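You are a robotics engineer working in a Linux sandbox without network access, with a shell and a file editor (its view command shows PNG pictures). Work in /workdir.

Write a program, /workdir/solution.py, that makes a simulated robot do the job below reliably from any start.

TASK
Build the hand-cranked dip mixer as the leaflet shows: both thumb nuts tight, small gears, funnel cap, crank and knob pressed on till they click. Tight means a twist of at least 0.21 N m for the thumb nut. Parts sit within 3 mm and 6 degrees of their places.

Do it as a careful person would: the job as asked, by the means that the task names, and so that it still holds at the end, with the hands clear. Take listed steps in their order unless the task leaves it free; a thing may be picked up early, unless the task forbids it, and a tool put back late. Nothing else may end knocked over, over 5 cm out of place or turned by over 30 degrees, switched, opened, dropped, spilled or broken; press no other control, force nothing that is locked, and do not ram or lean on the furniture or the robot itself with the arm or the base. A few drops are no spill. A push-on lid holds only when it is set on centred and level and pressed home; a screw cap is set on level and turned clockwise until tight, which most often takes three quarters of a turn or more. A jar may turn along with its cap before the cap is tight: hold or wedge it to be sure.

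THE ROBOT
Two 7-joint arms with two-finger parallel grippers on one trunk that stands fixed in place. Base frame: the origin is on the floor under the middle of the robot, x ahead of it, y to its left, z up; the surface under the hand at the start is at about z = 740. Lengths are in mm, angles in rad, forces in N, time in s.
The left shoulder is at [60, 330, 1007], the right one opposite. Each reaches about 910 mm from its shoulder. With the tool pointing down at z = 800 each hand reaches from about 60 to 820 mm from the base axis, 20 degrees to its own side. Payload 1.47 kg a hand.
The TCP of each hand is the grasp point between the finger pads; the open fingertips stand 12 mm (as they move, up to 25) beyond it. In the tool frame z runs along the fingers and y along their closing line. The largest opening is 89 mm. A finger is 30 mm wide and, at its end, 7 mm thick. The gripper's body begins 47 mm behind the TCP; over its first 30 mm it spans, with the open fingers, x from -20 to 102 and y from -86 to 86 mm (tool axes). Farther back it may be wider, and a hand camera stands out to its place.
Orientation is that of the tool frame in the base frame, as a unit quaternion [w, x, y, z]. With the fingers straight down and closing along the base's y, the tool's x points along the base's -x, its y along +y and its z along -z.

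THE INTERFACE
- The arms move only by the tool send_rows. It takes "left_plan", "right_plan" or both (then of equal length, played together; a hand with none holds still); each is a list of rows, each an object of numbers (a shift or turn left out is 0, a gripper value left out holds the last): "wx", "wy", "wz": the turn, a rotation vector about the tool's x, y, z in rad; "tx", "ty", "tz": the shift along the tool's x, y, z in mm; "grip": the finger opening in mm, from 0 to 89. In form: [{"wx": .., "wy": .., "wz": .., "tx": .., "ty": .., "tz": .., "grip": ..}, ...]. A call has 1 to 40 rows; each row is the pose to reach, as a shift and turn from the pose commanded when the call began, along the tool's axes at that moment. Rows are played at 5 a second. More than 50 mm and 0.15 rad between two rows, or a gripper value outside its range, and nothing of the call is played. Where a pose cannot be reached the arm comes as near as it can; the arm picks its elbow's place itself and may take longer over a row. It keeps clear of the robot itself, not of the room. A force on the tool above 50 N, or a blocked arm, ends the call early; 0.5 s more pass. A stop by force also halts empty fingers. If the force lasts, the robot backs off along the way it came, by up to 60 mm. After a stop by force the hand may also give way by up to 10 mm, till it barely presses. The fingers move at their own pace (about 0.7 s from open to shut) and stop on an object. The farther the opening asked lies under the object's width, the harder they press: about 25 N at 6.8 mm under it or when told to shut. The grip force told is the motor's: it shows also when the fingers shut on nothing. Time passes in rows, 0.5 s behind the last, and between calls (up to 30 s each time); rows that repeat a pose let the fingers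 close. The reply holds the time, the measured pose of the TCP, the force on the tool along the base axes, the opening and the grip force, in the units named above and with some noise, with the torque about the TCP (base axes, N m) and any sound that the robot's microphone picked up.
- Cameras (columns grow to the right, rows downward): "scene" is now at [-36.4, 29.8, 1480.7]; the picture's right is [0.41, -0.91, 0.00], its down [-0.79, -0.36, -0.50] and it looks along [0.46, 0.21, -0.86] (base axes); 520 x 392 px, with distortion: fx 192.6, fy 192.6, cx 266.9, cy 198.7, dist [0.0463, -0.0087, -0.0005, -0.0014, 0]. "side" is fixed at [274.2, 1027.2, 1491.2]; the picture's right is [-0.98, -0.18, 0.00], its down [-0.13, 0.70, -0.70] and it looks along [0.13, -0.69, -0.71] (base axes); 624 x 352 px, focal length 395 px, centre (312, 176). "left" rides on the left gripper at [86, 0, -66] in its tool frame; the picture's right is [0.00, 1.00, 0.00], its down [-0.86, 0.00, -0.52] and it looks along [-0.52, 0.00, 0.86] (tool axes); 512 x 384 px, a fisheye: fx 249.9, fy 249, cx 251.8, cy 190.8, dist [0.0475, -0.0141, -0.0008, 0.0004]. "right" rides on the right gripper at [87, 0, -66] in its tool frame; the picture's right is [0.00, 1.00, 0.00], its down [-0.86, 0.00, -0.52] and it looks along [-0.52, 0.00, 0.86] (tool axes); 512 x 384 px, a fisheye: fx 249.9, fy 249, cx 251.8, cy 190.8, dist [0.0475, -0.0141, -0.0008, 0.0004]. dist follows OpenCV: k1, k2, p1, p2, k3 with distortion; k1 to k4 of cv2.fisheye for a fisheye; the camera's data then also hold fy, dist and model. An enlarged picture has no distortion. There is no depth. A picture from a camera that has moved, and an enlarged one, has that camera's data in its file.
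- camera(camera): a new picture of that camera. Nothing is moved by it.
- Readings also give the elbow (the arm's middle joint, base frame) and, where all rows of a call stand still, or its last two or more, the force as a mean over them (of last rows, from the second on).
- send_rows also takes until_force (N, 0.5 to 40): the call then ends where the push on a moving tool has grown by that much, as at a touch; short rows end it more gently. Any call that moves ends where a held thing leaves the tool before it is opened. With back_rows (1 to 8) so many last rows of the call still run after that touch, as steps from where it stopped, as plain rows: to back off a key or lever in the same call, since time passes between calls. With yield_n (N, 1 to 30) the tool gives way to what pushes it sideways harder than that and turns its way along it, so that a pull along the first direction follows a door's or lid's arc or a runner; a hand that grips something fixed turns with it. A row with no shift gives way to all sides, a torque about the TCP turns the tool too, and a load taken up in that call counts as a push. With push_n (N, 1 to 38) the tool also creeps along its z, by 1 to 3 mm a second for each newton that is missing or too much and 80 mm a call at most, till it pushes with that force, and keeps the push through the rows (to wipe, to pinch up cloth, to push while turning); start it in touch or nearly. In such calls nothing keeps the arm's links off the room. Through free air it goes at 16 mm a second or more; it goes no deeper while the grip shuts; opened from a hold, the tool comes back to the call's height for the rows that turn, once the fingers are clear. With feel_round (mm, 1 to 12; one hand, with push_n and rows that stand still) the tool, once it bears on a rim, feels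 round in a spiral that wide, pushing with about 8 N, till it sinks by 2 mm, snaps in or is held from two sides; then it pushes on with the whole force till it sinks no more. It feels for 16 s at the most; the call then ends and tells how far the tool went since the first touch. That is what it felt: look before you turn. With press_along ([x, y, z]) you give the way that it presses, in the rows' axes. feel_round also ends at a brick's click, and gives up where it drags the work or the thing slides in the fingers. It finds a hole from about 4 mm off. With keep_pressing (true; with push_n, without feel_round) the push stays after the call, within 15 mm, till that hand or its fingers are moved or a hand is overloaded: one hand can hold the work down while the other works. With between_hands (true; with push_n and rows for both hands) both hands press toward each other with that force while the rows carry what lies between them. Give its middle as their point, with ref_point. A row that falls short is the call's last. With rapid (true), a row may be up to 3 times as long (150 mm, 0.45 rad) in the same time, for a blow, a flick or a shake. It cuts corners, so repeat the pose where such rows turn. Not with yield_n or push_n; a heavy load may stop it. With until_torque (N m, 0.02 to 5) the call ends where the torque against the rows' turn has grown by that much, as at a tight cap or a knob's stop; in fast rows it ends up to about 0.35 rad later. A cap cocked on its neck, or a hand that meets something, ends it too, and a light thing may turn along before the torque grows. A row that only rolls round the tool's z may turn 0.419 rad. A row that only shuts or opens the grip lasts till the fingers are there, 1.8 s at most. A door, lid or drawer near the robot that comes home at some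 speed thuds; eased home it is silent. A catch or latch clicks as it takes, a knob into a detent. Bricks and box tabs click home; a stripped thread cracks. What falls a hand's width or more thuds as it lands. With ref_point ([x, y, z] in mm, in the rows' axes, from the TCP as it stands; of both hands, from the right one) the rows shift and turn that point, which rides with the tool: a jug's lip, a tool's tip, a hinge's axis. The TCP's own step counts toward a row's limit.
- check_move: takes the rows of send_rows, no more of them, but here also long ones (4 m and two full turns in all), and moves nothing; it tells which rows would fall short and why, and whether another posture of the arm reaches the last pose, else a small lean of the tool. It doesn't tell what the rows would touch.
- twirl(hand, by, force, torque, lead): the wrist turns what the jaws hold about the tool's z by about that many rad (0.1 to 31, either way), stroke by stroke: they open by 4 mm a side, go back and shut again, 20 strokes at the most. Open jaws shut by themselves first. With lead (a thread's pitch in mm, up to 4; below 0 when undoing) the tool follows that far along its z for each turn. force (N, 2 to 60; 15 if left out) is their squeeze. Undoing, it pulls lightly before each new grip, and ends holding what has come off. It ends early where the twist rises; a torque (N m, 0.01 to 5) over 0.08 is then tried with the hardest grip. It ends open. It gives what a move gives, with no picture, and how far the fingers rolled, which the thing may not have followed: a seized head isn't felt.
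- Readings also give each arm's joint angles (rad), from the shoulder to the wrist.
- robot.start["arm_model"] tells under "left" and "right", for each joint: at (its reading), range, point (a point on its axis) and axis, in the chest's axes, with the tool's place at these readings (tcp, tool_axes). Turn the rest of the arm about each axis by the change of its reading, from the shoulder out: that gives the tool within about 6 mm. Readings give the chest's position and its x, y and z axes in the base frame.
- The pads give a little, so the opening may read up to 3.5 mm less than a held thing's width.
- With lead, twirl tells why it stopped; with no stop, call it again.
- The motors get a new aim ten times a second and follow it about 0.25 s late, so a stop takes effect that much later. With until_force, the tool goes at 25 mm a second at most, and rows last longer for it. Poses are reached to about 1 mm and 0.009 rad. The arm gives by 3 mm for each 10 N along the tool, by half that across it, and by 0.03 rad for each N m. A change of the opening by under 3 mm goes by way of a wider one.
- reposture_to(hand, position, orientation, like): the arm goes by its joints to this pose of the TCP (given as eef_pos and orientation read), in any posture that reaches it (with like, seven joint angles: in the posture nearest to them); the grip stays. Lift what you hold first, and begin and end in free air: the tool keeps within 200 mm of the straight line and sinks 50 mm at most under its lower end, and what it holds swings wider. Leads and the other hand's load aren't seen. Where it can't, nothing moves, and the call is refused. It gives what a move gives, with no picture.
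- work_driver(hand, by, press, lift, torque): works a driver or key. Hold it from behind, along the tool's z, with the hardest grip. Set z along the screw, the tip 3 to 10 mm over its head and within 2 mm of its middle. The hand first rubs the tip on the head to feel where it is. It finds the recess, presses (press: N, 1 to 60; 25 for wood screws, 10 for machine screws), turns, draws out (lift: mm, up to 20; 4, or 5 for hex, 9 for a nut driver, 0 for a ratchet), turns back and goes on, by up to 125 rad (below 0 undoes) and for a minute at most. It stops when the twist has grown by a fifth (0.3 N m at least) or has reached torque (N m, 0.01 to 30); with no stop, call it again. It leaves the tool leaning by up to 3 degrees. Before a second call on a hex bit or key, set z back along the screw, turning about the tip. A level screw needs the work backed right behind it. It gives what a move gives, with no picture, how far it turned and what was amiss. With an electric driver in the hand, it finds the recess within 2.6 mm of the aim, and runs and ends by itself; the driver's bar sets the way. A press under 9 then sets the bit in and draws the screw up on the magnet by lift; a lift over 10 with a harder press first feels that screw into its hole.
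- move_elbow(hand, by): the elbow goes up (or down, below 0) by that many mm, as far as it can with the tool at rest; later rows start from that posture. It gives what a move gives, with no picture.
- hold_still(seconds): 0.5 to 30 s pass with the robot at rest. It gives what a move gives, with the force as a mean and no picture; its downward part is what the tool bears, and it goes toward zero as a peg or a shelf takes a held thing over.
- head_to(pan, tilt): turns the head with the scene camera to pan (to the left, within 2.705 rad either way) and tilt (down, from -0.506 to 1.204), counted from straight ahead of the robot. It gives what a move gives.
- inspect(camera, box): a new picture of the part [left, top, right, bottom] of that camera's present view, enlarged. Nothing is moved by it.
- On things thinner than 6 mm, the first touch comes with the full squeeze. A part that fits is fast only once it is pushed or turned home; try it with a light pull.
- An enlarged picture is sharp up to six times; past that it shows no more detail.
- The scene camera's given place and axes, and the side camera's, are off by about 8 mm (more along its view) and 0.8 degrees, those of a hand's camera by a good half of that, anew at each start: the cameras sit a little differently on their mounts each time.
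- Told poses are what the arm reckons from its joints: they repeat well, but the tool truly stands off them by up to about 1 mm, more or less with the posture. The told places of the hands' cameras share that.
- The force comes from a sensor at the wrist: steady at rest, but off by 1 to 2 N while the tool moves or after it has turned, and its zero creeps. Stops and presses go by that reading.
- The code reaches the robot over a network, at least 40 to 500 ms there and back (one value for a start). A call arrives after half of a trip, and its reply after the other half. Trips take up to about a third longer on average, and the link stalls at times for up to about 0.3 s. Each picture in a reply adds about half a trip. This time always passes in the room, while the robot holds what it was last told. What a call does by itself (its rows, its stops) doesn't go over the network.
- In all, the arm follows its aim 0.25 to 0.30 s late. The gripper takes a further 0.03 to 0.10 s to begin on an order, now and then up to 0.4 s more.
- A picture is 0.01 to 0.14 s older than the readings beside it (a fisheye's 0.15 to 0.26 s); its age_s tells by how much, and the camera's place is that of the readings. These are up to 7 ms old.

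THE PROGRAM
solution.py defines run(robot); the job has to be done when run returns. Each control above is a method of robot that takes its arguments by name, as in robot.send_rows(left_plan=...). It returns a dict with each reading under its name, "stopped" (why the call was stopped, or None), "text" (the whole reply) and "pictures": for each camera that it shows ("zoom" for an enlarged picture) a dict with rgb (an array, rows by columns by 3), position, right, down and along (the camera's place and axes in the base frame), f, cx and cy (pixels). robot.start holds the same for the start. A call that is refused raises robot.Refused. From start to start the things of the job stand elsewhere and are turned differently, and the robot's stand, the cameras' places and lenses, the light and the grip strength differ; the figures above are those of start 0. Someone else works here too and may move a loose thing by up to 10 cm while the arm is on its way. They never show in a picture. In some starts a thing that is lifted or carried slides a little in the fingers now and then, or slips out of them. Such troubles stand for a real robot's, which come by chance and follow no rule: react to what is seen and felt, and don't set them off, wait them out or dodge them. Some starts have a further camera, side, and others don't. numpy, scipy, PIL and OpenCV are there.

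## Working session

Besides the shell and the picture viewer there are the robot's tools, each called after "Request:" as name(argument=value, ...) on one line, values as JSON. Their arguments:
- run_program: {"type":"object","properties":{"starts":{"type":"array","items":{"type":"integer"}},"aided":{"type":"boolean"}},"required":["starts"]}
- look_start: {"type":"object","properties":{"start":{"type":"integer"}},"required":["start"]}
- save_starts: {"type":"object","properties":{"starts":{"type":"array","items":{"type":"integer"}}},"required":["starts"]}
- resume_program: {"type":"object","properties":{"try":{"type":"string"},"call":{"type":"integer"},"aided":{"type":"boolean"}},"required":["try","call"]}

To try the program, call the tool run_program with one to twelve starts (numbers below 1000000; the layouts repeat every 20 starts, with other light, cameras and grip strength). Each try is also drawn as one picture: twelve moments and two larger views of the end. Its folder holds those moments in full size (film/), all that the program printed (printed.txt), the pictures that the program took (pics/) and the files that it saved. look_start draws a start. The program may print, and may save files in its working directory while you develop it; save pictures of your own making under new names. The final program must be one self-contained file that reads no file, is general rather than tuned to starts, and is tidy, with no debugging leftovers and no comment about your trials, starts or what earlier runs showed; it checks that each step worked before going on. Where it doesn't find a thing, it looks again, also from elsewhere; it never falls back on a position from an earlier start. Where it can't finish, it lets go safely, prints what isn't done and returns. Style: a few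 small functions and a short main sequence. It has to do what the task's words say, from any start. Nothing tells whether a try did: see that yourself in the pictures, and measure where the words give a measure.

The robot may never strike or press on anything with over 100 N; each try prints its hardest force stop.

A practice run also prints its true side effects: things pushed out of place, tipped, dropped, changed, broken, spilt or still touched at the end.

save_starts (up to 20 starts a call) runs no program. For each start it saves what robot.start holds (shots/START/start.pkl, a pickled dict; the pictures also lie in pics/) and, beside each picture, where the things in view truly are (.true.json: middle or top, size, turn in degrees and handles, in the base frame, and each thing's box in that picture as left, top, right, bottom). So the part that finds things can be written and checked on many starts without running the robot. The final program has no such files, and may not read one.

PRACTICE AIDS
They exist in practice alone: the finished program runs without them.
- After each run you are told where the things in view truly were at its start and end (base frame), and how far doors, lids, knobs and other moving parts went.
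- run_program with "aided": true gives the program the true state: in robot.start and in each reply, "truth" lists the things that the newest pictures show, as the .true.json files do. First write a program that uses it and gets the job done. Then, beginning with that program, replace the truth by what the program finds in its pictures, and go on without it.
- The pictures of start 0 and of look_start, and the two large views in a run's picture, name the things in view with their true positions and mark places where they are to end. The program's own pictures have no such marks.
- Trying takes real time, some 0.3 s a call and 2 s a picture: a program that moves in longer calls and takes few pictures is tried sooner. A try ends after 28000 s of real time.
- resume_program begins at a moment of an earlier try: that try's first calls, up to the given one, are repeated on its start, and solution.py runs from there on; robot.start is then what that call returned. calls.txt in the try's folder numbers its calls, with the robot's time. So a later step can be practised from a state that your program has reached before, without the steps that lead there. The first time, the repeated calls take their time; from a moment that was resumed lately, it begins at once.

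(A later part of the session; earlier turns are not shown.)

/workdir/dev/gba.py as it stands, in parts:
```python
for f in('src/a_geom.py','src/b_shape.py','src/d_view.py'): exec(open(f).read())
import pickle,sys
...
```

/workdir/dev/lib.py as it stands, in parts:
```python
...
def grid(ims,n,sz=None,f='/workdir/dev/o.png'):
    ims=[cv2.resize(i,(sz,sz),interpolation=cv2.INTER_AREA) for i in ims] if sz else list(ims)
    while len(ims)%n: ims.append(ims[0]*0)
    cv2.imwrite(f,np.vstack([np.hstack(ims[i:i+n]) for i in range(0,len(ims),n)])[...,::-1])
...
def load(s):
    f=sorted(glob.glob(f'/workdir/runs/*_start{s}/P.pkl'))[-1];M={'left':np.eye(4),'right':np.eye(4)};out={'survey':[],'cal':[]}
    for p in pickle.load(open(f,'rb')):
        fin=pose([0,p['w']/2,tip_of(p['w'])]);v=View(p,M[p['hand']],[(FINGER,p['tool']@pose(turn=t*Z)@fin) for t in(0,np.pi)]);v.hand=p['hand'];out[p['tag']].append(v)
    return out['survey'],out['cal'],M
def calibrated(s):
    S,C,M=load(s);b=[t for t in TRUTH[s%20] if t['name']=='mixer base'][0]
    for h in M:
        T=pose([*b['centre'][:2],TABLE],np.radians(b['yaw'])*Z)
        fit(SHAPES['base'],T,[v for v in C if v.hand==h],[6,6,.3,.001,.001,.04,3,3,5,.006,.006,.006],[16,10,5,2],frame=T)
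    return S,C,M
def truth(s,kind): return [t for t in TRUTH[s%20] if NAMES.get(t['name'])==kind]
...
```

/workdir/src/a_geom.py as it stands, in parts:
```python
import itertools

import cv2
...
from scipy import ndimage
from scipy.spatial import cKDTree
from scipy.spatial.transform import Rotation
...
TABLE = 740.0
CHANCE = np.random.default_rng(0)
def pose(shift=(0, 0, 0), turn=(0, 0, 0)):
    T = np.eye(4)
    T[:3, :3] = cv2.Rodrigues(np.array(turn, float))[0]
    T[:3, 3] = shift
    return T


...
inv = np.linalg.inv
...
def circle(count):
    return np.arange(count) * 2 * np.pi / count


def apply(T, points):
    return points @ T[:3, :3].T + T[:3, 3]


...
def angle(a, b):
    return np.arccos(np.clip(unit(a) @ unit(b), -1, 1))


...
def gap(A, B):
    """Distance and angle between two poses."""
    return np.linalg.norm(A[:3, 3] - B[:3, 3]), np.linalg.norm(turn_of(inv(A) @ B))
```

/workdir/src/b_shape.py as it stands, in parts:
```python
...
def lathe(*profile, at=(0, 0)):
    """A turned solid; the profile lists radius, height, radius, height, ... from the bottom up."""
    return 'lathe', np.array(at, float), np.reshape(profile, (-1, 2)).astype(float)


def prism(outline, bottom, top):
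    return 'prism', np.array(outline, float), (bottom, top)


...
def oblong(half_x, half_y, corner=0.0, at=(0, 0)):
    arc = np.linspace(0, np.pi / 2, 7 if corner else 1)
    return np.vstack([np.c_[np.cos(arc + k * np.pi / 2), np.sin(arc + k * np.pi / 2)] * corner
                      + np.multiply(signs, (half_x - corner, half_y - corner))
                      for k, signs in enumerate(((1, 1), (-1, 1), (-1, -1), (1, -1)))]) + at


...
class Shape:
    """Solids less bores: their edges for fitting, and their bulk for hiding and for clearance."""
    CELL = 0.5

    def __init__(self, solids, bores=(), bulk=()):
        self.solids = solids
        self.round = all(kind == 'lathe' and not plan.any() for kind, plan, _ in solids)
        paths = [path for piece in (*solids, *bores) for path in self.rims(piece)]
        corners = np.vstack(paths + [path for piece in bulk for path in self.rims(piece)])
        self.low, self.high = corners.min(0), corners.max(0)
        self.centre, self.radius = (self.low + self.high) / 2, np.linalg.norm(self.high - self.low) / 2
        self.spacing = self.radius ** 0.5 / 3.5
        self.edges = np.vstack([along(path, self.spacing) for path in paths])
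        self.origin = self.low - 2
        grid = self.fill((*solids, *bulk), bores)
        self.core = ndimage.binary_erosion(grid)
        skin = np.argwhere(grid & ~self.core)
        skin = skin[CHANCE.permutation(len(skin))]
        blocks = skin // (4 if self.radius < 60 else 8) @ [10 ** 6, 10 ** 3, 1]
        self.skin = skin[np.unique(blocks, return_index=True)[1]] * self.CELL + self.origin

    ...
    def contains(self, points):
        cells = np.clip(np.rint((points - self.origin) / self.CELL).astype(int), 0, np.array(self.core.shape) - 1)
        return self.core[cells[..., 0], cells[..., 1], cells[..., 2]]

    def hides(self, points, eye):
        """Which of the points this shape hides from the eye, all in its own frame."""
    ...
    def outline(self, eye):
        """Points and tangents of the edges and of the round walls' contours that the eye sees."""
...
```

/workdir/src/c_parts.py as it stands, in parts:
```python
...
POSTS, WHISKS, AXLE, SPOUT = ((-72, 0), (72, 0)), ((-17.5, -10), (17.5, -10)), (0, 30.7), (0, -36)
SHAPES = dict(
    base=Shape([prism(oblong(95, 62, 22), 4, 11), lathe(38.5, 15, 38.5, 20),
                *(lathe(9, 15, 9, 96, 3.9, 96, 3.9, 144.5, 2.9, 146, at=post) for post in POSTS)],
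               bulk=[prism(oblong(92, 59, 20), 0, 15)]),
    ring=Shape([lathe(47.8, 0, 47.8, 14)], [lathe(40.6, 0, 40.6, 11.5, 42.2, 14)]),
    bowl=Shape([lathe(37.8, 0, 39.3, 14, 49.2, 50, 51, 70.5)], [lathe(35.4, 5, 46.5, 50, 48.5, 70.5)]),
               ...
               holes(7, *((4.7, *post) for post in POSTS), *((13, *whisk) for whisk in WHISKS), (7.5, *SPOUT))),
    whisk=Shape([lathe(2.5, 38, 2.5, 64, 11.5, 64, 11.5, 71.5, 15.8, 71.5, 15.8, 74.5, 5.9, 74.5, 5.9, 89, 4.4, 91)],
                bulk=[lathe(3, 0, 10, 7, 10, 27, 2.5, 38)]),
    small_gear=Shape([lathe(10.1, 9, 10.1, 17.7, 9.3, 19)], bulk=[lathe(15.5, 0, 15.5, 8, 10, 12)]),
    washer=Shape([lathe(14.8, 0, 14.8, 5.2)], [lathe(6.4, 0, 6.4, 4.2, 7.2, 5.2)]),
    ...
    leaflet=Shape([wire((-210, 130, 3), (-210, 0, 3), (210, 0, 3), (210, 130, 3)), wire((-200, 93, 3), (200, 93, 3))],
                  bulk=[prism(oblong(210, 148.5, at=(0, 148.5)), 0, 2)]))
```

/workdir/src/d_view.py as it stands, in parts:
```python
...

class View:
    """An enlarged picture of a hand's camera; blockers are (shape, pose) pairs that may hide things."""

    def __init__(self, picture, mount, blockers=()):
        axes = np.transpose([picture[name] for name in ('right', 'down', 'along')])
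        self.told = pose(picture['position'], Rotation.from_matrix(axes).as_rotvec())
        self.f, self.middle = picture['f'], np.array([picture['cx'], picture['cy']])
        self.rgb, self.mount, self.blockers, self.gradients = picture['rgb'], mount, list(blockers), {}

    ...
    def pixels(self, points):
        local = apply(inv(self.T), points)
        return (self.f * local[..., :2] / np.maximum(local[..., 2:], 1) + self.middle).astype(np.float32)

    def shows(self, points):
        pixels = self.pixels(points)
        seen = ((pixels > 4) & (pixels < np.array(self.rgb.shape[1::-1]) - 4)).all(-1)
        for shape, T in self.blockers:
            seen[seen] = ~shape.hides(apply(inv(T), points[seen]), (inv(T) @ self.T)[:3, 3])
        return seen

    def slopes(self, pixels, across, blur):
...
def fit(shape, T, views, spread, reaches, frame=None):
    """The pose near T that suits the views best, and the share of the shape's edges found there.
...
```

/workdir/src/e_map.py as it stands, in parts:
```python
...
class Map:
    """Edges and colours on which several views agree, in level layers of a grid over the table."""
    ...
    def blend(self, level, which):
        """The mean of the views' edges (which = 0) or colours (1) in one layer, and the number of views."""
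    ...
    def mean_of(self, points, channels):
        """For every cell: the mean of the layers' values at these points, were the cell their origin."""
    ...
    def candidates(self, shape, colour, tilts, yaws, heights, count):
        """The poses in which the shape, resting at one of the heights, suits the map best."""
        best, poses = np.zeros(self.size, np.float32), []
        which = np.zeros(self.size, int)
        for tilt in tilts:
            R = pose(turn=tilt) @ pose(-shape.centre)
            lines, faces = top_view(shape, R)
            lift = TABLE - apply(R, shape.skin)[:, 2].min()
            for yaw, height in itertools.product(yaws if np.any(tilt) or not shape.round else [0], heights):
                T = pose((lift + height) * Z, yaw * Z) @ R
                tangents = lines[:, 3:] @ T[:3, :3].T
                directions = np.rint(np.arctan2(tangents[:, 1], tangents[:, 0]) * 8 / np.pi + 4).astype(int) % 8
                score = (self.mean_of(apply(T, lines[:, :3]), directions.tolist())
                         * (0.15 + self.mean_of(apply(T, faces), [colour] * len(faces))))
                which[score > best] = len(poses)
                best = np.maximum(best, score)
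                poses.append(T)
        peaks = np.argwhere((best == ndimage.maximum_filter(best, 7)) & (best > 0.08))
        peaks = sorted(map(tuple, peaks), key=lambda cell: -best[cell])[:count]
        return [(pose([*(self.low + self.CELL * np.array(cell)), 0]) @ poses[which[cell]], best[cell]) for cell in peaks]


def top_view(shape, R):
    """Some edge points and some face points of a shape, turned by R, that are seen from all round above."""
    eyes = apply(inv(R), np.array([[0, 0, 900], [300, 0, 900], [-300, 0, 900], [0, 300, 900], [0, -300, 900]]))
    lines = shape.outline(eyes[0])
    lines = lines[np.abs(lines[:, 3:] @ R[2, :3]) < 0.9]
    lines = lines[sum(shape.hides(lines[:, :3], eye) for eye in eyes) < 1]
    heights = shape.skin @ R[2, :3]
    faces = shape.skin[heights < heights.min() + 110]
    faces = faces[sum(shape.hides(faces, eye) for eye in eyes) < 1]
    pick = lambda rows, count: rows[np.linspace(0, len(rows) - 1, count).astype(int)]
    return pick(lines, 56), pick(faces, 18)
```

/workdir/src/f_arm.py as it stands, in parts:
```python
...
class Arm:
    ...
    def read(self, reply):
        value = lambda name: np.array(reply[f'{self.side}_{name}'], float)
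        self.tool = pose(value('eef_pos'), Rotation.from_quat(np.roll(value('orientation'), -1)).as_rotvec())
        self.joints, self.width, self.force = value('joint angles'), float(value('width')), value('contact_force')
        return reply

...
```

View /workdir/dev/o.png

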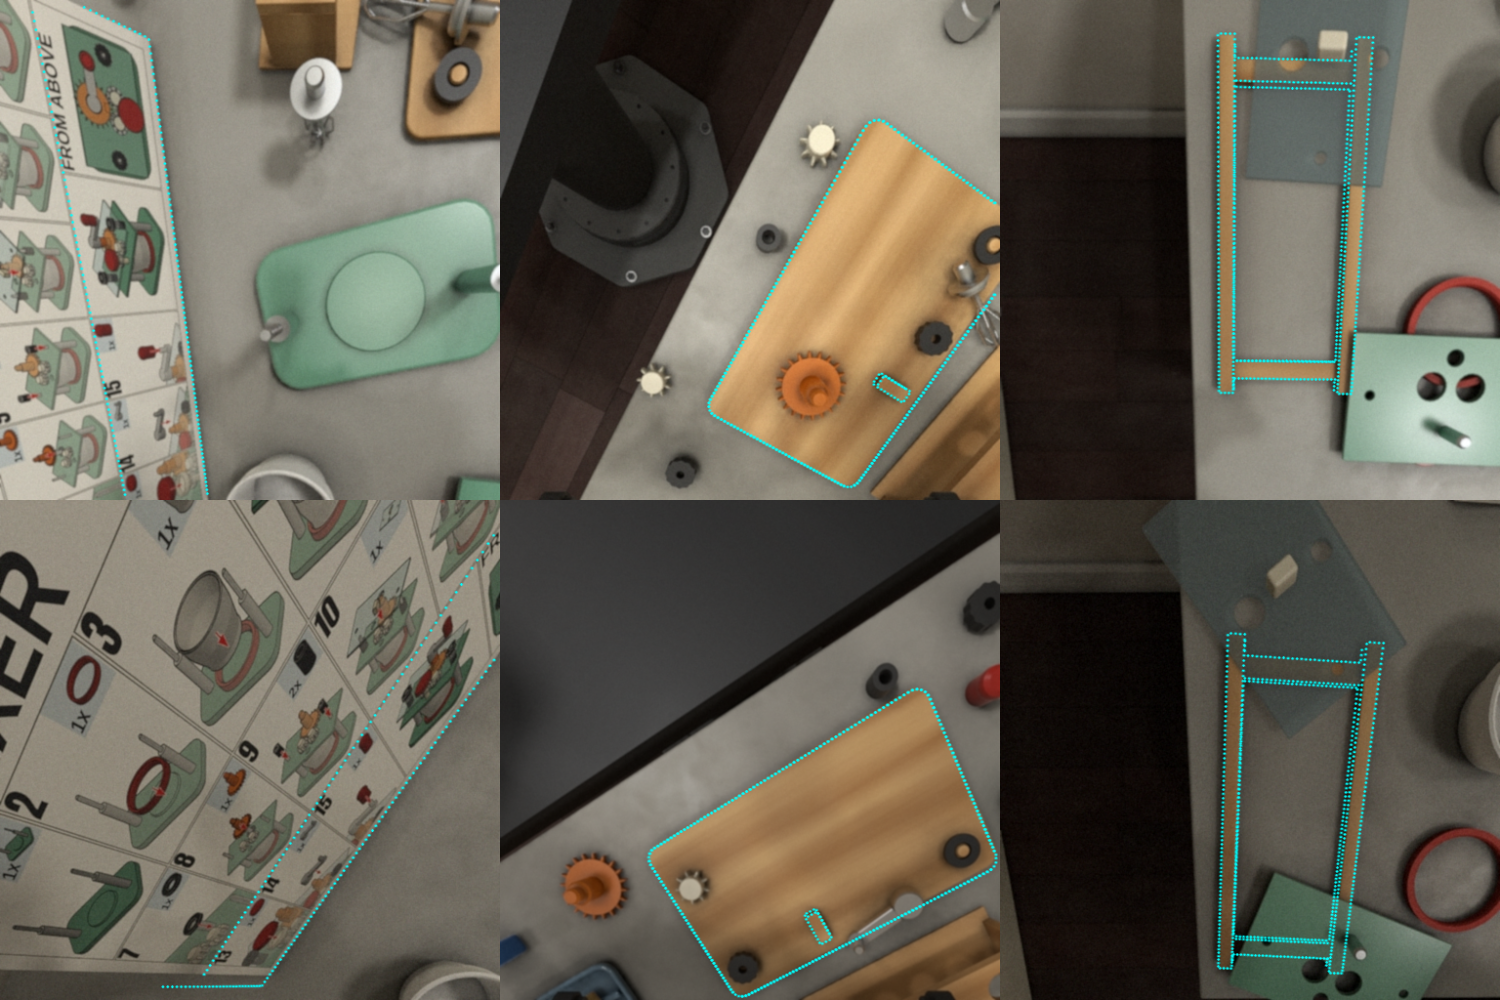

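```bash
cd /workdir; python3 - <<'E'
s=open('src/c_parts.py').read()
s=s.replace("bulk=[prism(oblong(210, 148.5, at=(0, 148.5)), 0, 2)]))","bulk=[prism(oblong(220, 150, at=(0, 148)), 0, 2)]))")
s+='''
# The leaflet's steps: the part, its place on the base, the part it goes onto, and how far it slides on.
Step = collections.namedtuple('Step', 'kind place mate entry')
STEPS = [Step('ring', (0, 0, 15), 'base', 8), Step('bowl', (0, 0, 20), 'ring', 12), Step('deck', (0, 0, 96), 'base', 50),
         *(Step('whisk', (*at, 31.5), 'deck', 72) for at in WHISKS),
         *(Step('small_gear', (*at, 106), 'whisk', 17) for at in WHISKS),
         Step('washer', (*AXLE, 103), 'deck', 37), Step('drive_gear', (*AXLE, 108), 'deck', 32),
         *(Step('sleeve', (*at, 103), 'base', 43) for at in POSTS), Step('cover', (0, 0, 127), 'base', 37),
         *(Step('nut', (*at, 131), 'base', 15) for at in POSTS), Step('funnel', (*SPOUT, 94), 'cover', 37),
         Step('cap', (*SPOUT, 147), 'funnel', 9), Step('crank', (*AXLE, 150), 'drive_gear', 14),
         Step('knob', (55, AXLE[1], 169.3), 'crank', 18)]
CLICKING = ('small_gear', 'cap', 'crank', 'knob')
REVERSIBLE = ('ring', 'washer', 'sleeve')

# Where the pads may hold a part: from which height to which, its width there, the place, the closing lines' turns.
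Hold = collections.namedtuple('Hold', 'low high width at spins lean', defaults=((0, 0), (0,), 0))
HOLDS = dict(ring=[Hold(6.5, 14, 10, (0, 43), (0, np.pi))], bowl=[Hold(52, 70, 5, (0, 46.8), (0, np.pi), -0.09)],
             deck=[Hold(11, 42, 12, AXLE, (0, np.pi, 0.5, -0.5, np.pi + 0.5, np.pi - 0.5))],
             whisk=[Hold(76.5, 89, 11.8)], small_gear=[Hold(10, 18, 20.2)], washer=[Hold(0.5, 5.6, 29.6)],
             drive_gear=[Hold(14, 40, 22)], sleeve=[Hold(4, 24, 19.6)], nut=[Hold(5, 17, 28.2)],
             cover=[Hold(6.5, 21, 11.4, (0, -1), (np.pi / 2, -np.pi / 2))], funnel=[Hold(50, 61, 41.4)],
             cap=[Hold(2.5, 11, 49.2)], knob=[Hold(6, 28, 24)],
             crank=[Hold(4, 18, 26, (0, 0), (0, np.pi)), Hold(9, 19, 77, (25.5, 0), (np.pi / 2, -np.pi / 2))])
'''
open('src/c_parts.py','w').write(s)
s=open('src/a_geom.py').read()
s=s.replace("import itertools\n","import collections\nimport itertools\n").replace("import cKDTree","import Delaunay, cKDTree")
open('src/a_geom.py','w').write(s)
s=open('src/d_view.py').read()
s=s.replace('''class View:''','''def unhidden(points, eye, blockers):
    seen = np.ones(len(points), bool)
    for shape, T in blockers:
        seen[seen] = ~shape.hides(apply(inv(T), points[seen]), apply(inv(T), eye))
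    return seen


class View:''')
s=s.replace('''        for shape, T in self.blockers:
            seen[seen] = ~shape.hides(apply(inv(T), points[seen]), (inv(T) @ self.T)[:3, 3])
        return seen
''','''        seen[seen] = unhidden(points[seen], self.T[:3, 3], self.blockers)
        return seen
''')
open('src/d_view.py','w').write(s)
E
cat > src/g_scene.py <<'E'


# ---------------------------------------------------------------- what stands where

# The things to look for, large ones first: their colour, and the heights above the table at which they may rest.
LEVELS = (0, 10, 14)
FIXTURES = dict(base=('green', [0]), leaflet=('pale', [4]), rack=('wood', [0]), board=('wood', [0]), rails=('wood', [0]))
PARTS = dict(deck=('green', LEVELS), cover=('glass', LEVELS), bowl=('pale', LEVELS), ring=('red', LEVELS),
             drive_gear=('orange', LEVELS), funnel=('pale', (0, 10, 40)), whisk=('metal', (0, 6.5, 10)),
             knob=('red', LEVELS), cap=('red', LEVELS), washer=('black', (0, 10, 19)), sleeve=('black', LEVELS),
             nut=('black', LEVELS), crank=('metal', LEVELS), small_gear=('pale', LEVELS))
AREA = np.array([(140, -450), (830, 720)])


def attitudes(kind):
    """Tilts and yaws to try: first as the thing usually stands, then as it may have fallen."""
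    if kind == 'leaflet':
        return [([(1.047, 0, 0)], np.arange(-0.6, 0.6, 0.03) - np.pi / 2)]
    if kind in FIXTURES:
        return [([(0, 0, 0)], circle(120))]
    if SHAPES[kind].round:
        return [([(0, 0, 0)], [0]), ([(0, y, 0) for y in (0.25, 0.5, 0.75, 1.05, 1.35, 1.5, 1.6, 1.9, np.pi)], circle(30))]
    usual = [(0, 0, 0), (0, 0.22, 0)][:1 + (kind == 'crank')]
    fallen = [(0.2, 0, 0), (-0.2, 0, 0), (0, -0.2, 0), (0, 0.3, 0), (1.57, 0, 0), (-1.57, 0, 0), (2.75, 0, -0.4), (np.pi, 0, 0)]
    return [(usual, circle(60)), (fallen[:8 if kind == 'crank' else 4], circle(60))]


class Thing:
    """home is its place on the base once it is built in; seen_by the arm that last had a close look at it."""

    def __init__(self, kind, T):
        self.kind, self.shape, self.T, self.home, self.seen_by = kind, SHAPES[kind], T, None, None

    @property
    def centre(self):
        return apply(self.T, self.shape.centre)

    @property
    def points(self):
        return apply(self.T, self.shape.skin)

    @property
    def loose(self):
        return self.home is None and self.kind not in FIXTURES

    def overlaps(self, other):
        """Whether a good part of this thing would be inside the other, or behind the leaflet."""
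        local = apply(inv(other.T), self.points)
        if other.kind == 'leaflet':
            return np.mean((np.abs(local[:, 0]) < 215) & (local[:, 1] > 0) & (local[:, 2] < 8)) > 0.2
        near = cKDTree(other.shape.skin).query(local[::7], distance_upper_bound=3)[0] < 3
        return np.mean(near | other.shape.contains(local[::7])) > 0.6 or np.mean(other.shape.contains(local)) > 0.25

    def lies_on(self, other):
        mine, theirs = self.points, other.points
        distance, index = cKDTree(theirs[:, :2]).query(mine[:, :2], distance_upper_bound=3)
        over = distance < 3
        return over.sum() > 5 and np.mean(mine[over, 2] - theirs[index[over], 2]) > 2


class Scene:
    def __init__(self):
        self.things, self.table = [], None

    def of(self, kind):
        return [thing for thing in self.things if thing.kind == kind]

    def missing(self, kind):
        return max(1, sum(step.kind == kind for step in STEPS)) - len(self.of(kind))

    def blockers(self, point, radius, *but):
        """The opaque things that may hide something within radius of the point."""
        return [(thing.shape, thing.T) for thing in self.things if thing not in but and thing.kind != 'cover'
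                and np.linalg.norm(thing.centre - point) < radius + thing.shape.radius + 60]

    def refit(self, thing, views):
        """Fits the thing to those wide views that show it; tells how well it suits them, or None."""
        blockers, edges = self.blockers(thing.centre, thing.shape.radius, thing), apply(thing.T, thing.shape.edges[::9, :3])
        for view in views:
            view.blockers = blockers
        views = [view for view in views if view.shows(edges).mean() > 0.25]
        if len(views) < 2:
            return None
        spread = [3, 3, 0.1, 0.001, 0.001, 0.03] if thing.kind in FIXTURES else [3, 3, 4, 0.1, 0.1, 0.08]
        thing.T, match = fit(thing.shape, thing.T, views, spread, [8, 4, 2])
        return match

    def search(self, kind, chart):
        """Adds the things of this kind that are missing, as far as the chart shows them."""
        (colour, heights), found = {**FIXTURES, **PARTS}[kind], []
        for tilts, yaws in attitudes(kind):
            if sum(rank > 0.2 for rank, _ in found) >= self.missing(kind):
                break
            for T, score in chart.candidates(SHAPES[kind], colour, tilts, yaws, heights, 2 if kind in FIXTURES else 6):
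                thing = Thing(kind, T)
                match = self.refit(thing, chart.views) or 0
                if match > 0.35 and score * match > 0.04 and (kind in FIXTURES or not any(map(thing.overlaps, self.things))):
                    found.append((score * match, thing))
        for _, thing in sorted(found, key=lambda entry: -entry[0]):
            if self.missing(kind) and not any(map(thing.overlaps, self.of(kind))):
                self.things.append(thing)

    def update(self, views, area):
        """Forgets the loose things that the views no longer show in their places, and looks for all that is missing."""
        for thing in [thing for thing in self.things if thing.loose]:
            match = self.refit(Thing(thing.kind, thing.T) if False else thing, views)
            if match is not None and match < 0.35:
                self.things.remove(thing)
        chart = Map(views, *area)
        for kind in (*FIXTURES, *PARTS):
            self.search(kind, chart)
        if self.table is None:
            self.table = Delaunay(np.vstack([thing.points[::40, :2] for thing in self.things]))

    def free_places(self, thing):
        """Poses in which the thing can stand on the bare table within the left arm's easy reach, best first."""
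        free = np.ones(np.ptp(AREA, axis=0) // 4 + 1, bool)
        cells = lambda xy: tuple(np.moveaxis(np.clip(np.rint((xy - AREA[0]) / 4).astype(int), 0, np.array(free.shape) - 1), -1, 0))
        free[cells(np.vstack([other.points[:, :2] for other in self.things]))] = False
        room = 4 * ndimage.distance_transform_edt(ndimage.binary_opening(free, iterations=2))
        spots = np.mgrid[220:680:10, -250:600:10].reshape(2, -1).T
        reach = np.linalg.norm(spots - [60, 330], axis=1)
        spots = spots[(self.table.find_simplex(spots[:, None] + oblong(30, 30)) >= 0).all(1) & (reach > 260) & (reach < 660)]
        places = []
        for yaw in [0] if thing.shape.round else circle(24):
            footprint = apply(pose(turn=yaw * Z), thing.shape.skin[CHANCE.permutation(len(thing.shape.skin))[:300]])
            margin = room[cells(spots[:, None] + footprint[:, :2])].min(1)
            worth = np.minimum(margin, 50) - 0.03 * np.linalg.norm(spots - thing.centre[:2], axis=1)
            places += [(worth[k], pose([*spots[k], TABLE], yaw * Z)) for k in np.argsort(-worth)[:40] if margin[k] > 6]
        chosen = []
        for _, T in sorted(places, key=lambda place: -place[0]):
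            if all(gap(T, other)[0] > 60 for other in chosen):
                chosen.append(T)
        return chosen[:4]
E
sed -i 's/Thing(thing.kind, thing.T) if False else thing/thing/' src/g_scene.py
cat > dev/t_scene.py <<'E'
exec(open('/workdir/dev/lib.py').read())
for s in map(int,sys.argv[1:]):
    S,C,M=calibrated(s);t=time.time();sc=Scene();sc.update(S,AREA);bad=[]
    for k in PARTS:
        if sc.missing(k): bad.append('missing '+k)
        for tr in truth(s,k):
            if not sc.of(k): continue
            th=min(sc.of(k),key=lambda x:np.linalg.norm(x.centre-tr['centre']));e=np.linalg.norm(th.centre-tr['centre']);tl=np.degrees(angle(th.T[:3,2],Z))
            if e>3 or abs(tl-tr['tilt'])>5: bad.append(f"{k} e{e:.0f} tilt {tl:.0f}/{tr['tilt']}")
    print(s,round(time.time()-t),[k for k in FIXTURES if sc.missing(k)],bad,[(a.kind,b.kind) for a in sc.things for b in sc.things if a is not b and a.loose and b.loose and a.lies_on(b)],flush=True)
    pickle.dump([(t.kind,t.T) for t in sc.things],open(f'/workdir/dev/sc{s%20}.pkl','wb'))
E
export OMP_NUM_THREADS=1 OPENBLAS_NUM_THREADS=1
python3 dev/t_scene.py 38 43 46 & python3 dev/t_scene.py 40 30 33; wait
```

```text
40 46 ['rails'] ['whisk e301 tilt 174/85', 'washer e0 tilt 9/0', 'nut e2 tilt 8/0', 'nut e405 tilt 58/0'] []
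38 60 [] ['ring e2 tilt 180/0', 'whisk e99 tilt 2/77', 'missing cap', 'nut e264 tilt 3/0'] [('deck', 'ring')]Traceback (most recent call last):
  File "/workdir/dev/t_scene.py", line 3, in <module>
    S,C,M=calibrated(s);t=time.time();sc=Scene();sc.update(S,AREA);bad=[]
                                                 ~~~~~~~~~^^^^^^^^
  File "/workdir/src/g_scene.py", line 111, in update
    self.search(kind, chart)
    ~~~~~~~~~~~^^^^^^^^^^^^^
  File "/workdir/src/g_scene.py", line 94, in search
    for T, score in chart.candidates(SHAPES[kind], colour, tilts, yaws, heights, 2 if kind in FIXTURES else 6):
                    ~~~~~~~~~~~~~~~~^^^^^^^^^^^^^^^^^^^^^^^^^^^^^^^^^^^^^^^^^^^^^^^^^^^^^^^^^^^^^^^^^^^^^^^^^^
  File "/workdir/src/e_map.py", line 85, in candidates
    lines, faces = top_view(shape, R)
                   ~~~~~~~~^^^^^^^^^^
  File "/workdir/src/e_map.py", line 111, in top_view
    return pick(lines, 56), pick(faces, 18)
           ~~~~^^^^^^^^^^^
  File "/workdir/src/e_map.py", line 110, in <lambda>
    pick = lambda rows, count: rows[np.linspace(0, len(rows) - 1, count).astype(int)]
                               ~~~~^^^^^^^^^^^^^^^^^^^^^^^^^^^^^^^^^^^^^^^^^^^^^^^^^^
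IndexError: index 0 is out of bounds for axis 0 with size 0
Traceback (most recent call last):
  File "/workdir/dev/t_scene.py", line 3, in <module>
    S,C,M=calibrated(s);t=time.time();sc=Scene();sc.update(S,AREA);bad=[]
                                                 ~~~~~~~~~^^^^^^^^
  File "/workdir/src/g_scene.py", line 111, in update
    self.search(kind, chart)
    ~~~~~~~~~~~^^^^^^^^^^^^^
  File "/workdir/src/g_scene.py", line 94, in search
    for T, score in chart.candidates(SHAPES[kind], colour, tilts, yaws, heights, 2 if kind in FIXTURES else 6):
                    ~~~~~~~~~~~~~~~~^^^^^^^^^^^^^^^^^^^^^^^^^^^^^^^^^^^^^^^^^^^^^^^^^^^^^^^^^^^^^^^^^^^^^^^^^^
  File "/workdir/src/e_map.py", line 85, in candidates
    lines, faces = top_view(shape, R)
                   ~~~~~~~~^^^^^^^^^^
  File "/workdir/src/e_map.py", line 111, in top_view
    return pick(lines, 56), pick(faces, 18)
           ~~~~^^^^^^^^^^^
  File "/workdir/src/e_map.py", line 110, in <lambda>
    pick = lambda rows, count: rows[np.linspace(0, len(rows) - 1, count).astype(int)]
                               ~~~~^^^^^^^^^^^^^^^^^^^^^^^^^^^^^^^^^^^^^^^^^^^^^^^^^^
IndexError: index 0 is out of bounds for axis 0 with size 0
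```

```bash
cd /workdir; sed -i 's/small_gear=Shape(\[lathe(10.1, 9, 10.1, 17.7, 9.3, 19)\]/small_gear=Shape([lathe(10.1, 9, 10.1, 17.7, 9.3, 19), lathe(6, 0, 6, 1)]/' src/c_parts.py
cat > dev/t_one.py <<'E'
exec(open('/workdir/dev/lib.py').read())
def scene(s):
    sc=Scene();sc.things=[Thing(k,T) for k,T in pickle.load(open(f'/workdir/dev/sc{s%20}.pkl','rb'))];return sc
ims=[]
for s,k in [(int(a.split(':')[0]),a.split(':')[1]) for a in sys.argv[1:]]:
    S,C,M=calibrated(s);sc=scene(s);sc.things=[t for t in sc.things if list({**FIXTURES,**PARTS}).index(t.kind)<list({**FIXTURES,**PARTS}).index(k)];m=Map(S,*AREA)
    colour,heights={**FIXTURES,**PARTS}[k];print(s,k,[(t['centre'],t['tilt']) for t in truth(s,k)])
    for tilts,yaws in attitudes(k):
        for T,score in m.candidates(SHAPES[k],colour,tilts,yaws,heights,6):
            th=Thing(k,T);c=th.centre;ma=sc.refit(th,S) or 0
            print('  ',c.round(),th.centre.round(),round(np.degrees(angle(th.T[:3,2],Z))),round(score,2),round(ma,2),[o.kind for o in sc.things if th.overlaps(o)])
    for tr in truth(s,k):
        if tr['tilt']>20:
            for v in sorted(S,key=lambda v:np.linalg.norm(v.T[:3,3]-tr['centre']))[:3]:
                u=v.pixels(np.array(tr['centre']));ims.append(cv2.resize(cv2.getRectSubPix(v.rgb,(170,170),u.tolist()),(450,450),interpolation=cv2.INTER_CUBIC))
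if ims: grid(ims,3)
E
python3 dev/t_one.py 38:nut 38:whisk 40:whisk
```

```text
38 nut [([407.0, -261.0, 748.0], 0), ([539.0, -32.0, 758.0], 0)]
   [ 406. -260.  748.] [ 405. -260.  748.] 2 0.62 0.6 ['whisk']
   [538. -32. 758.] [538. -32. 758.] 3 0.55 0.6 []
   [534.  54. 758.] [535.  54. 757.] 8 0.39 0.57 []
   [374. -32. 748.] [372. -30. 744.] 9 0.27 0.35 []
   [368. 228. 748.] [368. 230. 740.] 17 0.26 0.43 []
   [ 626. -342.  748.] [ 627. -345.  746.] 16 0.23 0.37 []
   [ 182. -220.  768.] [ 184. -221.  782.] 76 0.64 0.47 []
   [ 182. -104.  768.] [ 182. -101.  778.] 75 0.6 0.53 []
   [ 182. -122.  768.] [ 184. -122.  783.] 76 0.6 0.44 []
   [180. 254. 768.] [180. 254. 776.] 102 0.6 0.38 []
   [180. 238. 768.] [179. 236. 775.] 101 0.59 0.41 []
   [ 182. -262.  768.] [ 182. -262.  779.] 75 0.59 0.45 []
38 whisk [([558.0, 11.0, 760.0], 77), ([629.0, 74.0, 785.0], 0)]
   [628.  74. 786.] [630.  74. 786.] 1 0.5 0.6 []
   [772. 386. 792.] [772. 381. 790.] 6 0.2 0.24 ['leaflet']
   [806. 314. 796.] [806. 314. 796.] 0 0.19 0 ['leaflet']
   [766. 400. 796.] [765. 402. 801.] 5 0.19 0.3 ['leaflet']
   [784. 292. 786.] [786. 296. 783.] 4 0.19 0.23 ['leaflet']
   [774. 330. 796.] [776. 328. 796.] 6 0.19 0.21 ['leaflet']
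   [ 408. -262.  786.] [ 407. -259.  772.] 177 0.57 0.45 []
   [750. 294. 786.] [748. 295. 781.] 161 0.51 0.31 ['leaflet']
   [ 660. -340.  796.] [ 661. -341.  797.] 178 0.49 0.31 []
   [772. 128. 796.] [765. 127. 791.] 175 0.49 0.28 ['leaflet']
   [ 662. -388.  792.] [ 662. -388.  795.] 176 0.48 0.33 []
   [ 658. -426.  786.] [ 662. -426.  781.] 177 0.47 0.32 []
40 whisk [([405.0, 99.0, 754.0], 85), ([619.0, -146.0, 785.0], 0)]
   [ 620. -146.  786.] [ 621. -146.  785.] 3 0.52 0.65 []
   [460. 442. 786.] [458. 440. 784.] 7 0.16 0.21 []
   [712. 146. 796.] [712. 146. 796.] 0 0.15 0 ['leaflet']
   [768. 106. 786.] [768. 106. 786.] 0 0.14 0 ['leaflet']
   [476. -88. 796.] [476. -88. 796.] 0 0.14 0 []
   [724.  14. 792.] [724.  14. 792.] 0 0.14 0 ['leaflet']
   [ 454. -198.  786.] [ 451. -204.  778.] 161 0.5 0.38 []
   [ 614. -150.  785.] [ 621. -146.  785.] 2 0.46 0.64 []
   [228. 166. 786.] [232. 164. 776.] 166 0.45 0.38 []
   [260. 248. 786.] [257. 246. 784.] 170 0.44 0.29 []
   [ 620. -138.  785.] [ 621. -145.  785.] 3 0.42 0.64 []
   [ 512. -342.  796.] [ 516. -341.  797.] 174 0.41 0.26 []
```

View /workdir/dev/o.png

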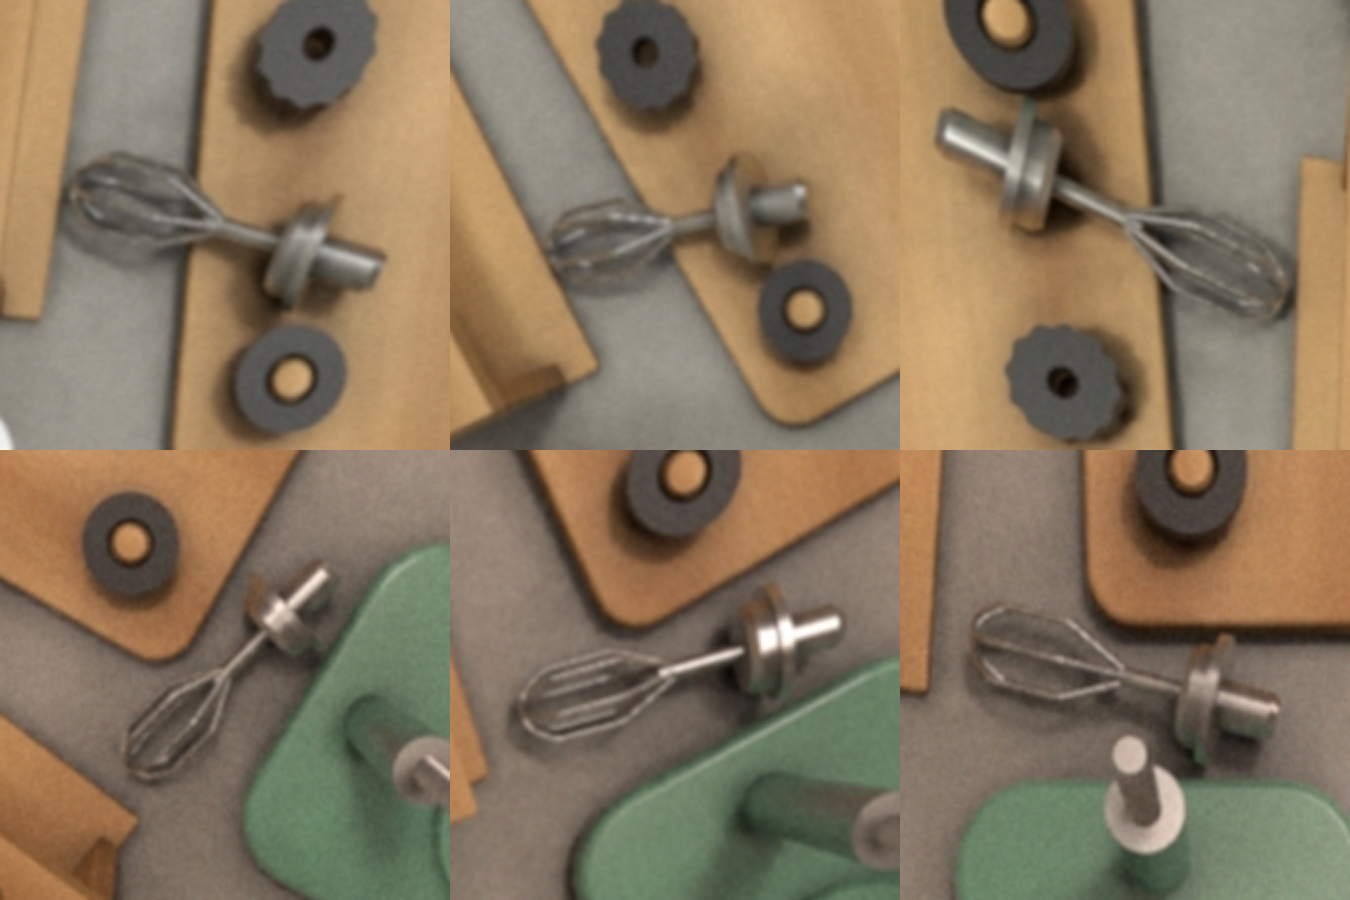

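```bash
cd /workdir; python3 - <<'E'
s=open('src/b_shape.py').read()
s=s.replace('''    """Solids less bores: their edges for fitting, and their bulk for hiding and for clearance."""''','''    """Solids less bores. Smooth solids show only their contours, and bulk only hides and takes up room."""''')
s=s.replace('''bores=(), bulk=()):
        self.solids = solids
''','''bores=(), smooth=(), bulk=()):
        self.solids, bulk = (*solids, *smooth), (*smooth, *bulk)
''')
open('src/b_shape.py','w').write(s)
s=open('src/c_parts.py').read()
s=s.replace("lathe(2.5, 38, 2.5, 64,","lathe(2.3, 42, 2.3, 64,").replace("bulk=[lathe(3, 0, 10, 7, 10, 27, 2.5, 38)]","smooth=[lathe(3, 0, 9.5, 6, 9.5, 26, 2.3, 42)]")
open('src/c_parts.py','w').write(s)
s=open('src/e_map.py').read()
old=s[s.index("                tangents = lines"):s.index("                which[score")]
new='''                tangents = lines[:, 3:] @ T[:3, :3].T
                directions = np.rint(np.arctan2(tangents[:, 1], tangents[:, 0]) * 8 / np.pi + 4).astype(int) % 8
                edges = [np.maximum(self.mean_of(apply(T, lines[half, :3]), directions[half].tolist()), 0)
                         for half in np.split(np.arange(len(lines)), 2)]
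                score = np.sqrt(edges[0] * edges[1]) * (0.15 + self.mean_of(apply(T, faces), [colour] * len(faces))) * lit
'''
s=s.replace(old,new)
s=s.replace('''        which = np.zeros(self.size, int)
''','''        which = np.zeros(self.size, int)
        lit = ndimage.uniform_filter(np.float32(self.blend(0, 1)[0][..., 0] > 0.6), 40) > 0.35
''')
old=s[s.index("def top_view"):]
new='''def top_view(shape, R):
    """Edge points, lengthwise ones first, and face points of a shape, turned by R, that show from all round above."""
    eyes = apply(inv(R), np.array([[0, 0, 900], [300, 0, 900], [-300, 0, 900], [0, 300, 900], [0, -300, 900]]))
    lines = shape.outline(eyes[0])
    lines = lines[np.abs(lines[:, 3:] @ R[2, :3]) < 0.9]
    lines = lines[sum(shape.hides(lines[:, :3] + 3 * R[2, :3], eye) for eye in eyes) < 1]
    heights = shape.skin @ R[2, :3]
    faces = shape.skin[heights < heights.min() + 110]
    faces = faces[sum(shape.hides(faces, eye) for eye in eyes) < 1]
    pick = lambda rows, count: rows[np.linspace(0, len(rows) - 1, count).astype(int)]
    lines = pick(lines, 56)
    return lines[np.argsort(-np.abs(lines[:, 3:] @ R[0, :3]))], pick(faces, 18)
'''
s=s.replace(old,new)
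open('src/e_map.py','w').write(s)
s=open('src/g_scene.py').read()
s=s.replace('''        return [([(0, 0, 0)], [0]), ([(0, y, 0) for y in (0.25, 0.5, 0.75, 1.05, 1.35, 1.5, 1.6, 1.9, np.pi)], circle(30))]
''','''        fallen = [(0, y, 0) for y in (0.25, 0.5, 0.75, 1.05, 1.35, 1.48, 1.6, 1.9, np.pi)]
        return [([(0, 0, 0)], [0]), (fallen[:7 if kind in ('whisk', *REVERSIBLE) else 9], circle(60 if kind == 'whisk' else 30))]
''')
s=s.replace("match > 0.35 and score * match > 0.04 and (kind in FIXTURES or not any(map(thing.overlaps, self.things))):","score * match > 0.04 and (kind in FIXTURES or match > 0.33 and not any(map(thing.overlaps, self.things))):")
open('src/g_scene.py','w').write(s)
E
export OMP_NUM_THREADS=1 OPENBLAS_NUM_THREADS=1
python3 dev/t_scene.py 38 43 46 21 22 24 25 27 28 29 > /tmp/a.log 2>&1 & python3 dev/t_scene.py 40 30 33 31 32 34 35 36 37 39 > /tmp/b.log 2>&1; wait; cat /tmp/a.log /tmp/b.log
```

```text
38 69 [] ['whisk e99 tilt 2/77', 'missing cap'] [('deck', 'ring'), ('whisk', 'whisk')]
43 54 [] ['deck e4 tilt 7/7', 'cover e4 tilt 2/0', 'bowl e4 tilt 0/0', 'ring e4 tilt 2/0', 'whisk e4 tilt 2/0', 'sleeve e4 tilt 0/0', 'sleeve e4 tilt 94/90', 'nut e3 tilt 5/0', 'small_gear e5 tilt 40/43'] [('deck', 'ring'), ('small_gear', 'cap')]
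Traceback (most recent call last):
  File "/workdir/dev/t_scene.py", line 3, in <module>
    S,C,M=calibrated(s);t=time.time();sc=Scene();sc.update(S,AREA);bad=[]
                                                 ~~~~~~~~~^^^^^^^^
  File "/workdir/src/g_scene.py", line 112, in update
    self.search(kind, chart)
    ~~~~~~~~~~~^^^^^^^^^^^^^
  File "/workdir/src/g_scene.py", line 95, in search
    for T, score in chart.candidates(SHAPES[kind], colour, tilts, yaws, heights, 2 if kind in FIXTURES else 6):
                    ~~~~~~~~~~~~~~~~^^^^^^^^^^^^^^^^^^^^^^^^^^^^^^^^^^^^^^^^^^^^^^^^^^^^^^^^^^^^^^^^^^^^^^^^^^
  File "/workdir/src/e_map.py", line 86, in candidates
    lines, faces = top_view(shape, R)
                   ~~~~~~~~^^^^^^^^^^
  File "/workdir/src/e_map.py", line 113, in top_view
    lines = pick(lines, 56)
  File "/workdir/src/e_map.py", line 112, in <lambda>
    pick = lambda rows, count: rows[np.linspace(0, len(rows) - 1, count).astype(int)]
                               ~~~~^^^^^^^^^^^^^^^^^^^^^^^^^^^^^^^^^^^^^^^^^^^^^^^^^^
IndexError: index 0 is out of bounds for axis 0 with size 0
40 59 [] ['missing whisk', 'whisk e328 tilt 2/85', 'washer e0 tilt 6/0', 'nut e2 tilt 8/0'] []
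Traceback (most recent call last):
  File "/workdir/dev/t_scene.py", line 3, in <module>
    S,C,M=calibrated(s);t=time.time();sc=Scene();sc.update(S,AREA);bad=[]
                                                 ~~~~~~~~~^^^^^^^^
  File "/workdir/src/g_scene.py", line 112, in update
    self.search(kind, chart)
    ~~~~~~~~~~~^^^^^^^^^^^^^
  File "/workdir/src/g_scene.py", line 95, in search
    for T, score in chart.candidates(SHAPES[kind], colour, tilts, yaws, heights, 2 if kind in FIXTURES else 6):
                    ~~~~~~~~~~~~~~~~^^^^^^^^^^^^^^^^^^^^^^^^^^^^^^^^^^^^^^^^^^^^^^^^^^^^^^^^^^^^^^^^^^^^^^^^^^
  File "/workdir/src/e_map.py", line 86, in candidates
    lines, faces = top_view(shape, R)
                   ~~~~~~~~^^^^^^^^^^
  File "/workdir/src/e_map.py", line 113, in top_view
    lines = pick(lines, 56)
  File "/workdir/src/e_map.py", line 112, in <lambda>
    pick = lambda rows, count: rows[np.linspace(0, len(rows) - 1, count).astype(int)]
                               ~~~~^^^^^^^^^^^^^^^^^^^^^^^^^^^^^^^^^^^^^^^^^^^^^^^^^^
IndexError: index 0 is out of bounds for axis 0 with size 0
```

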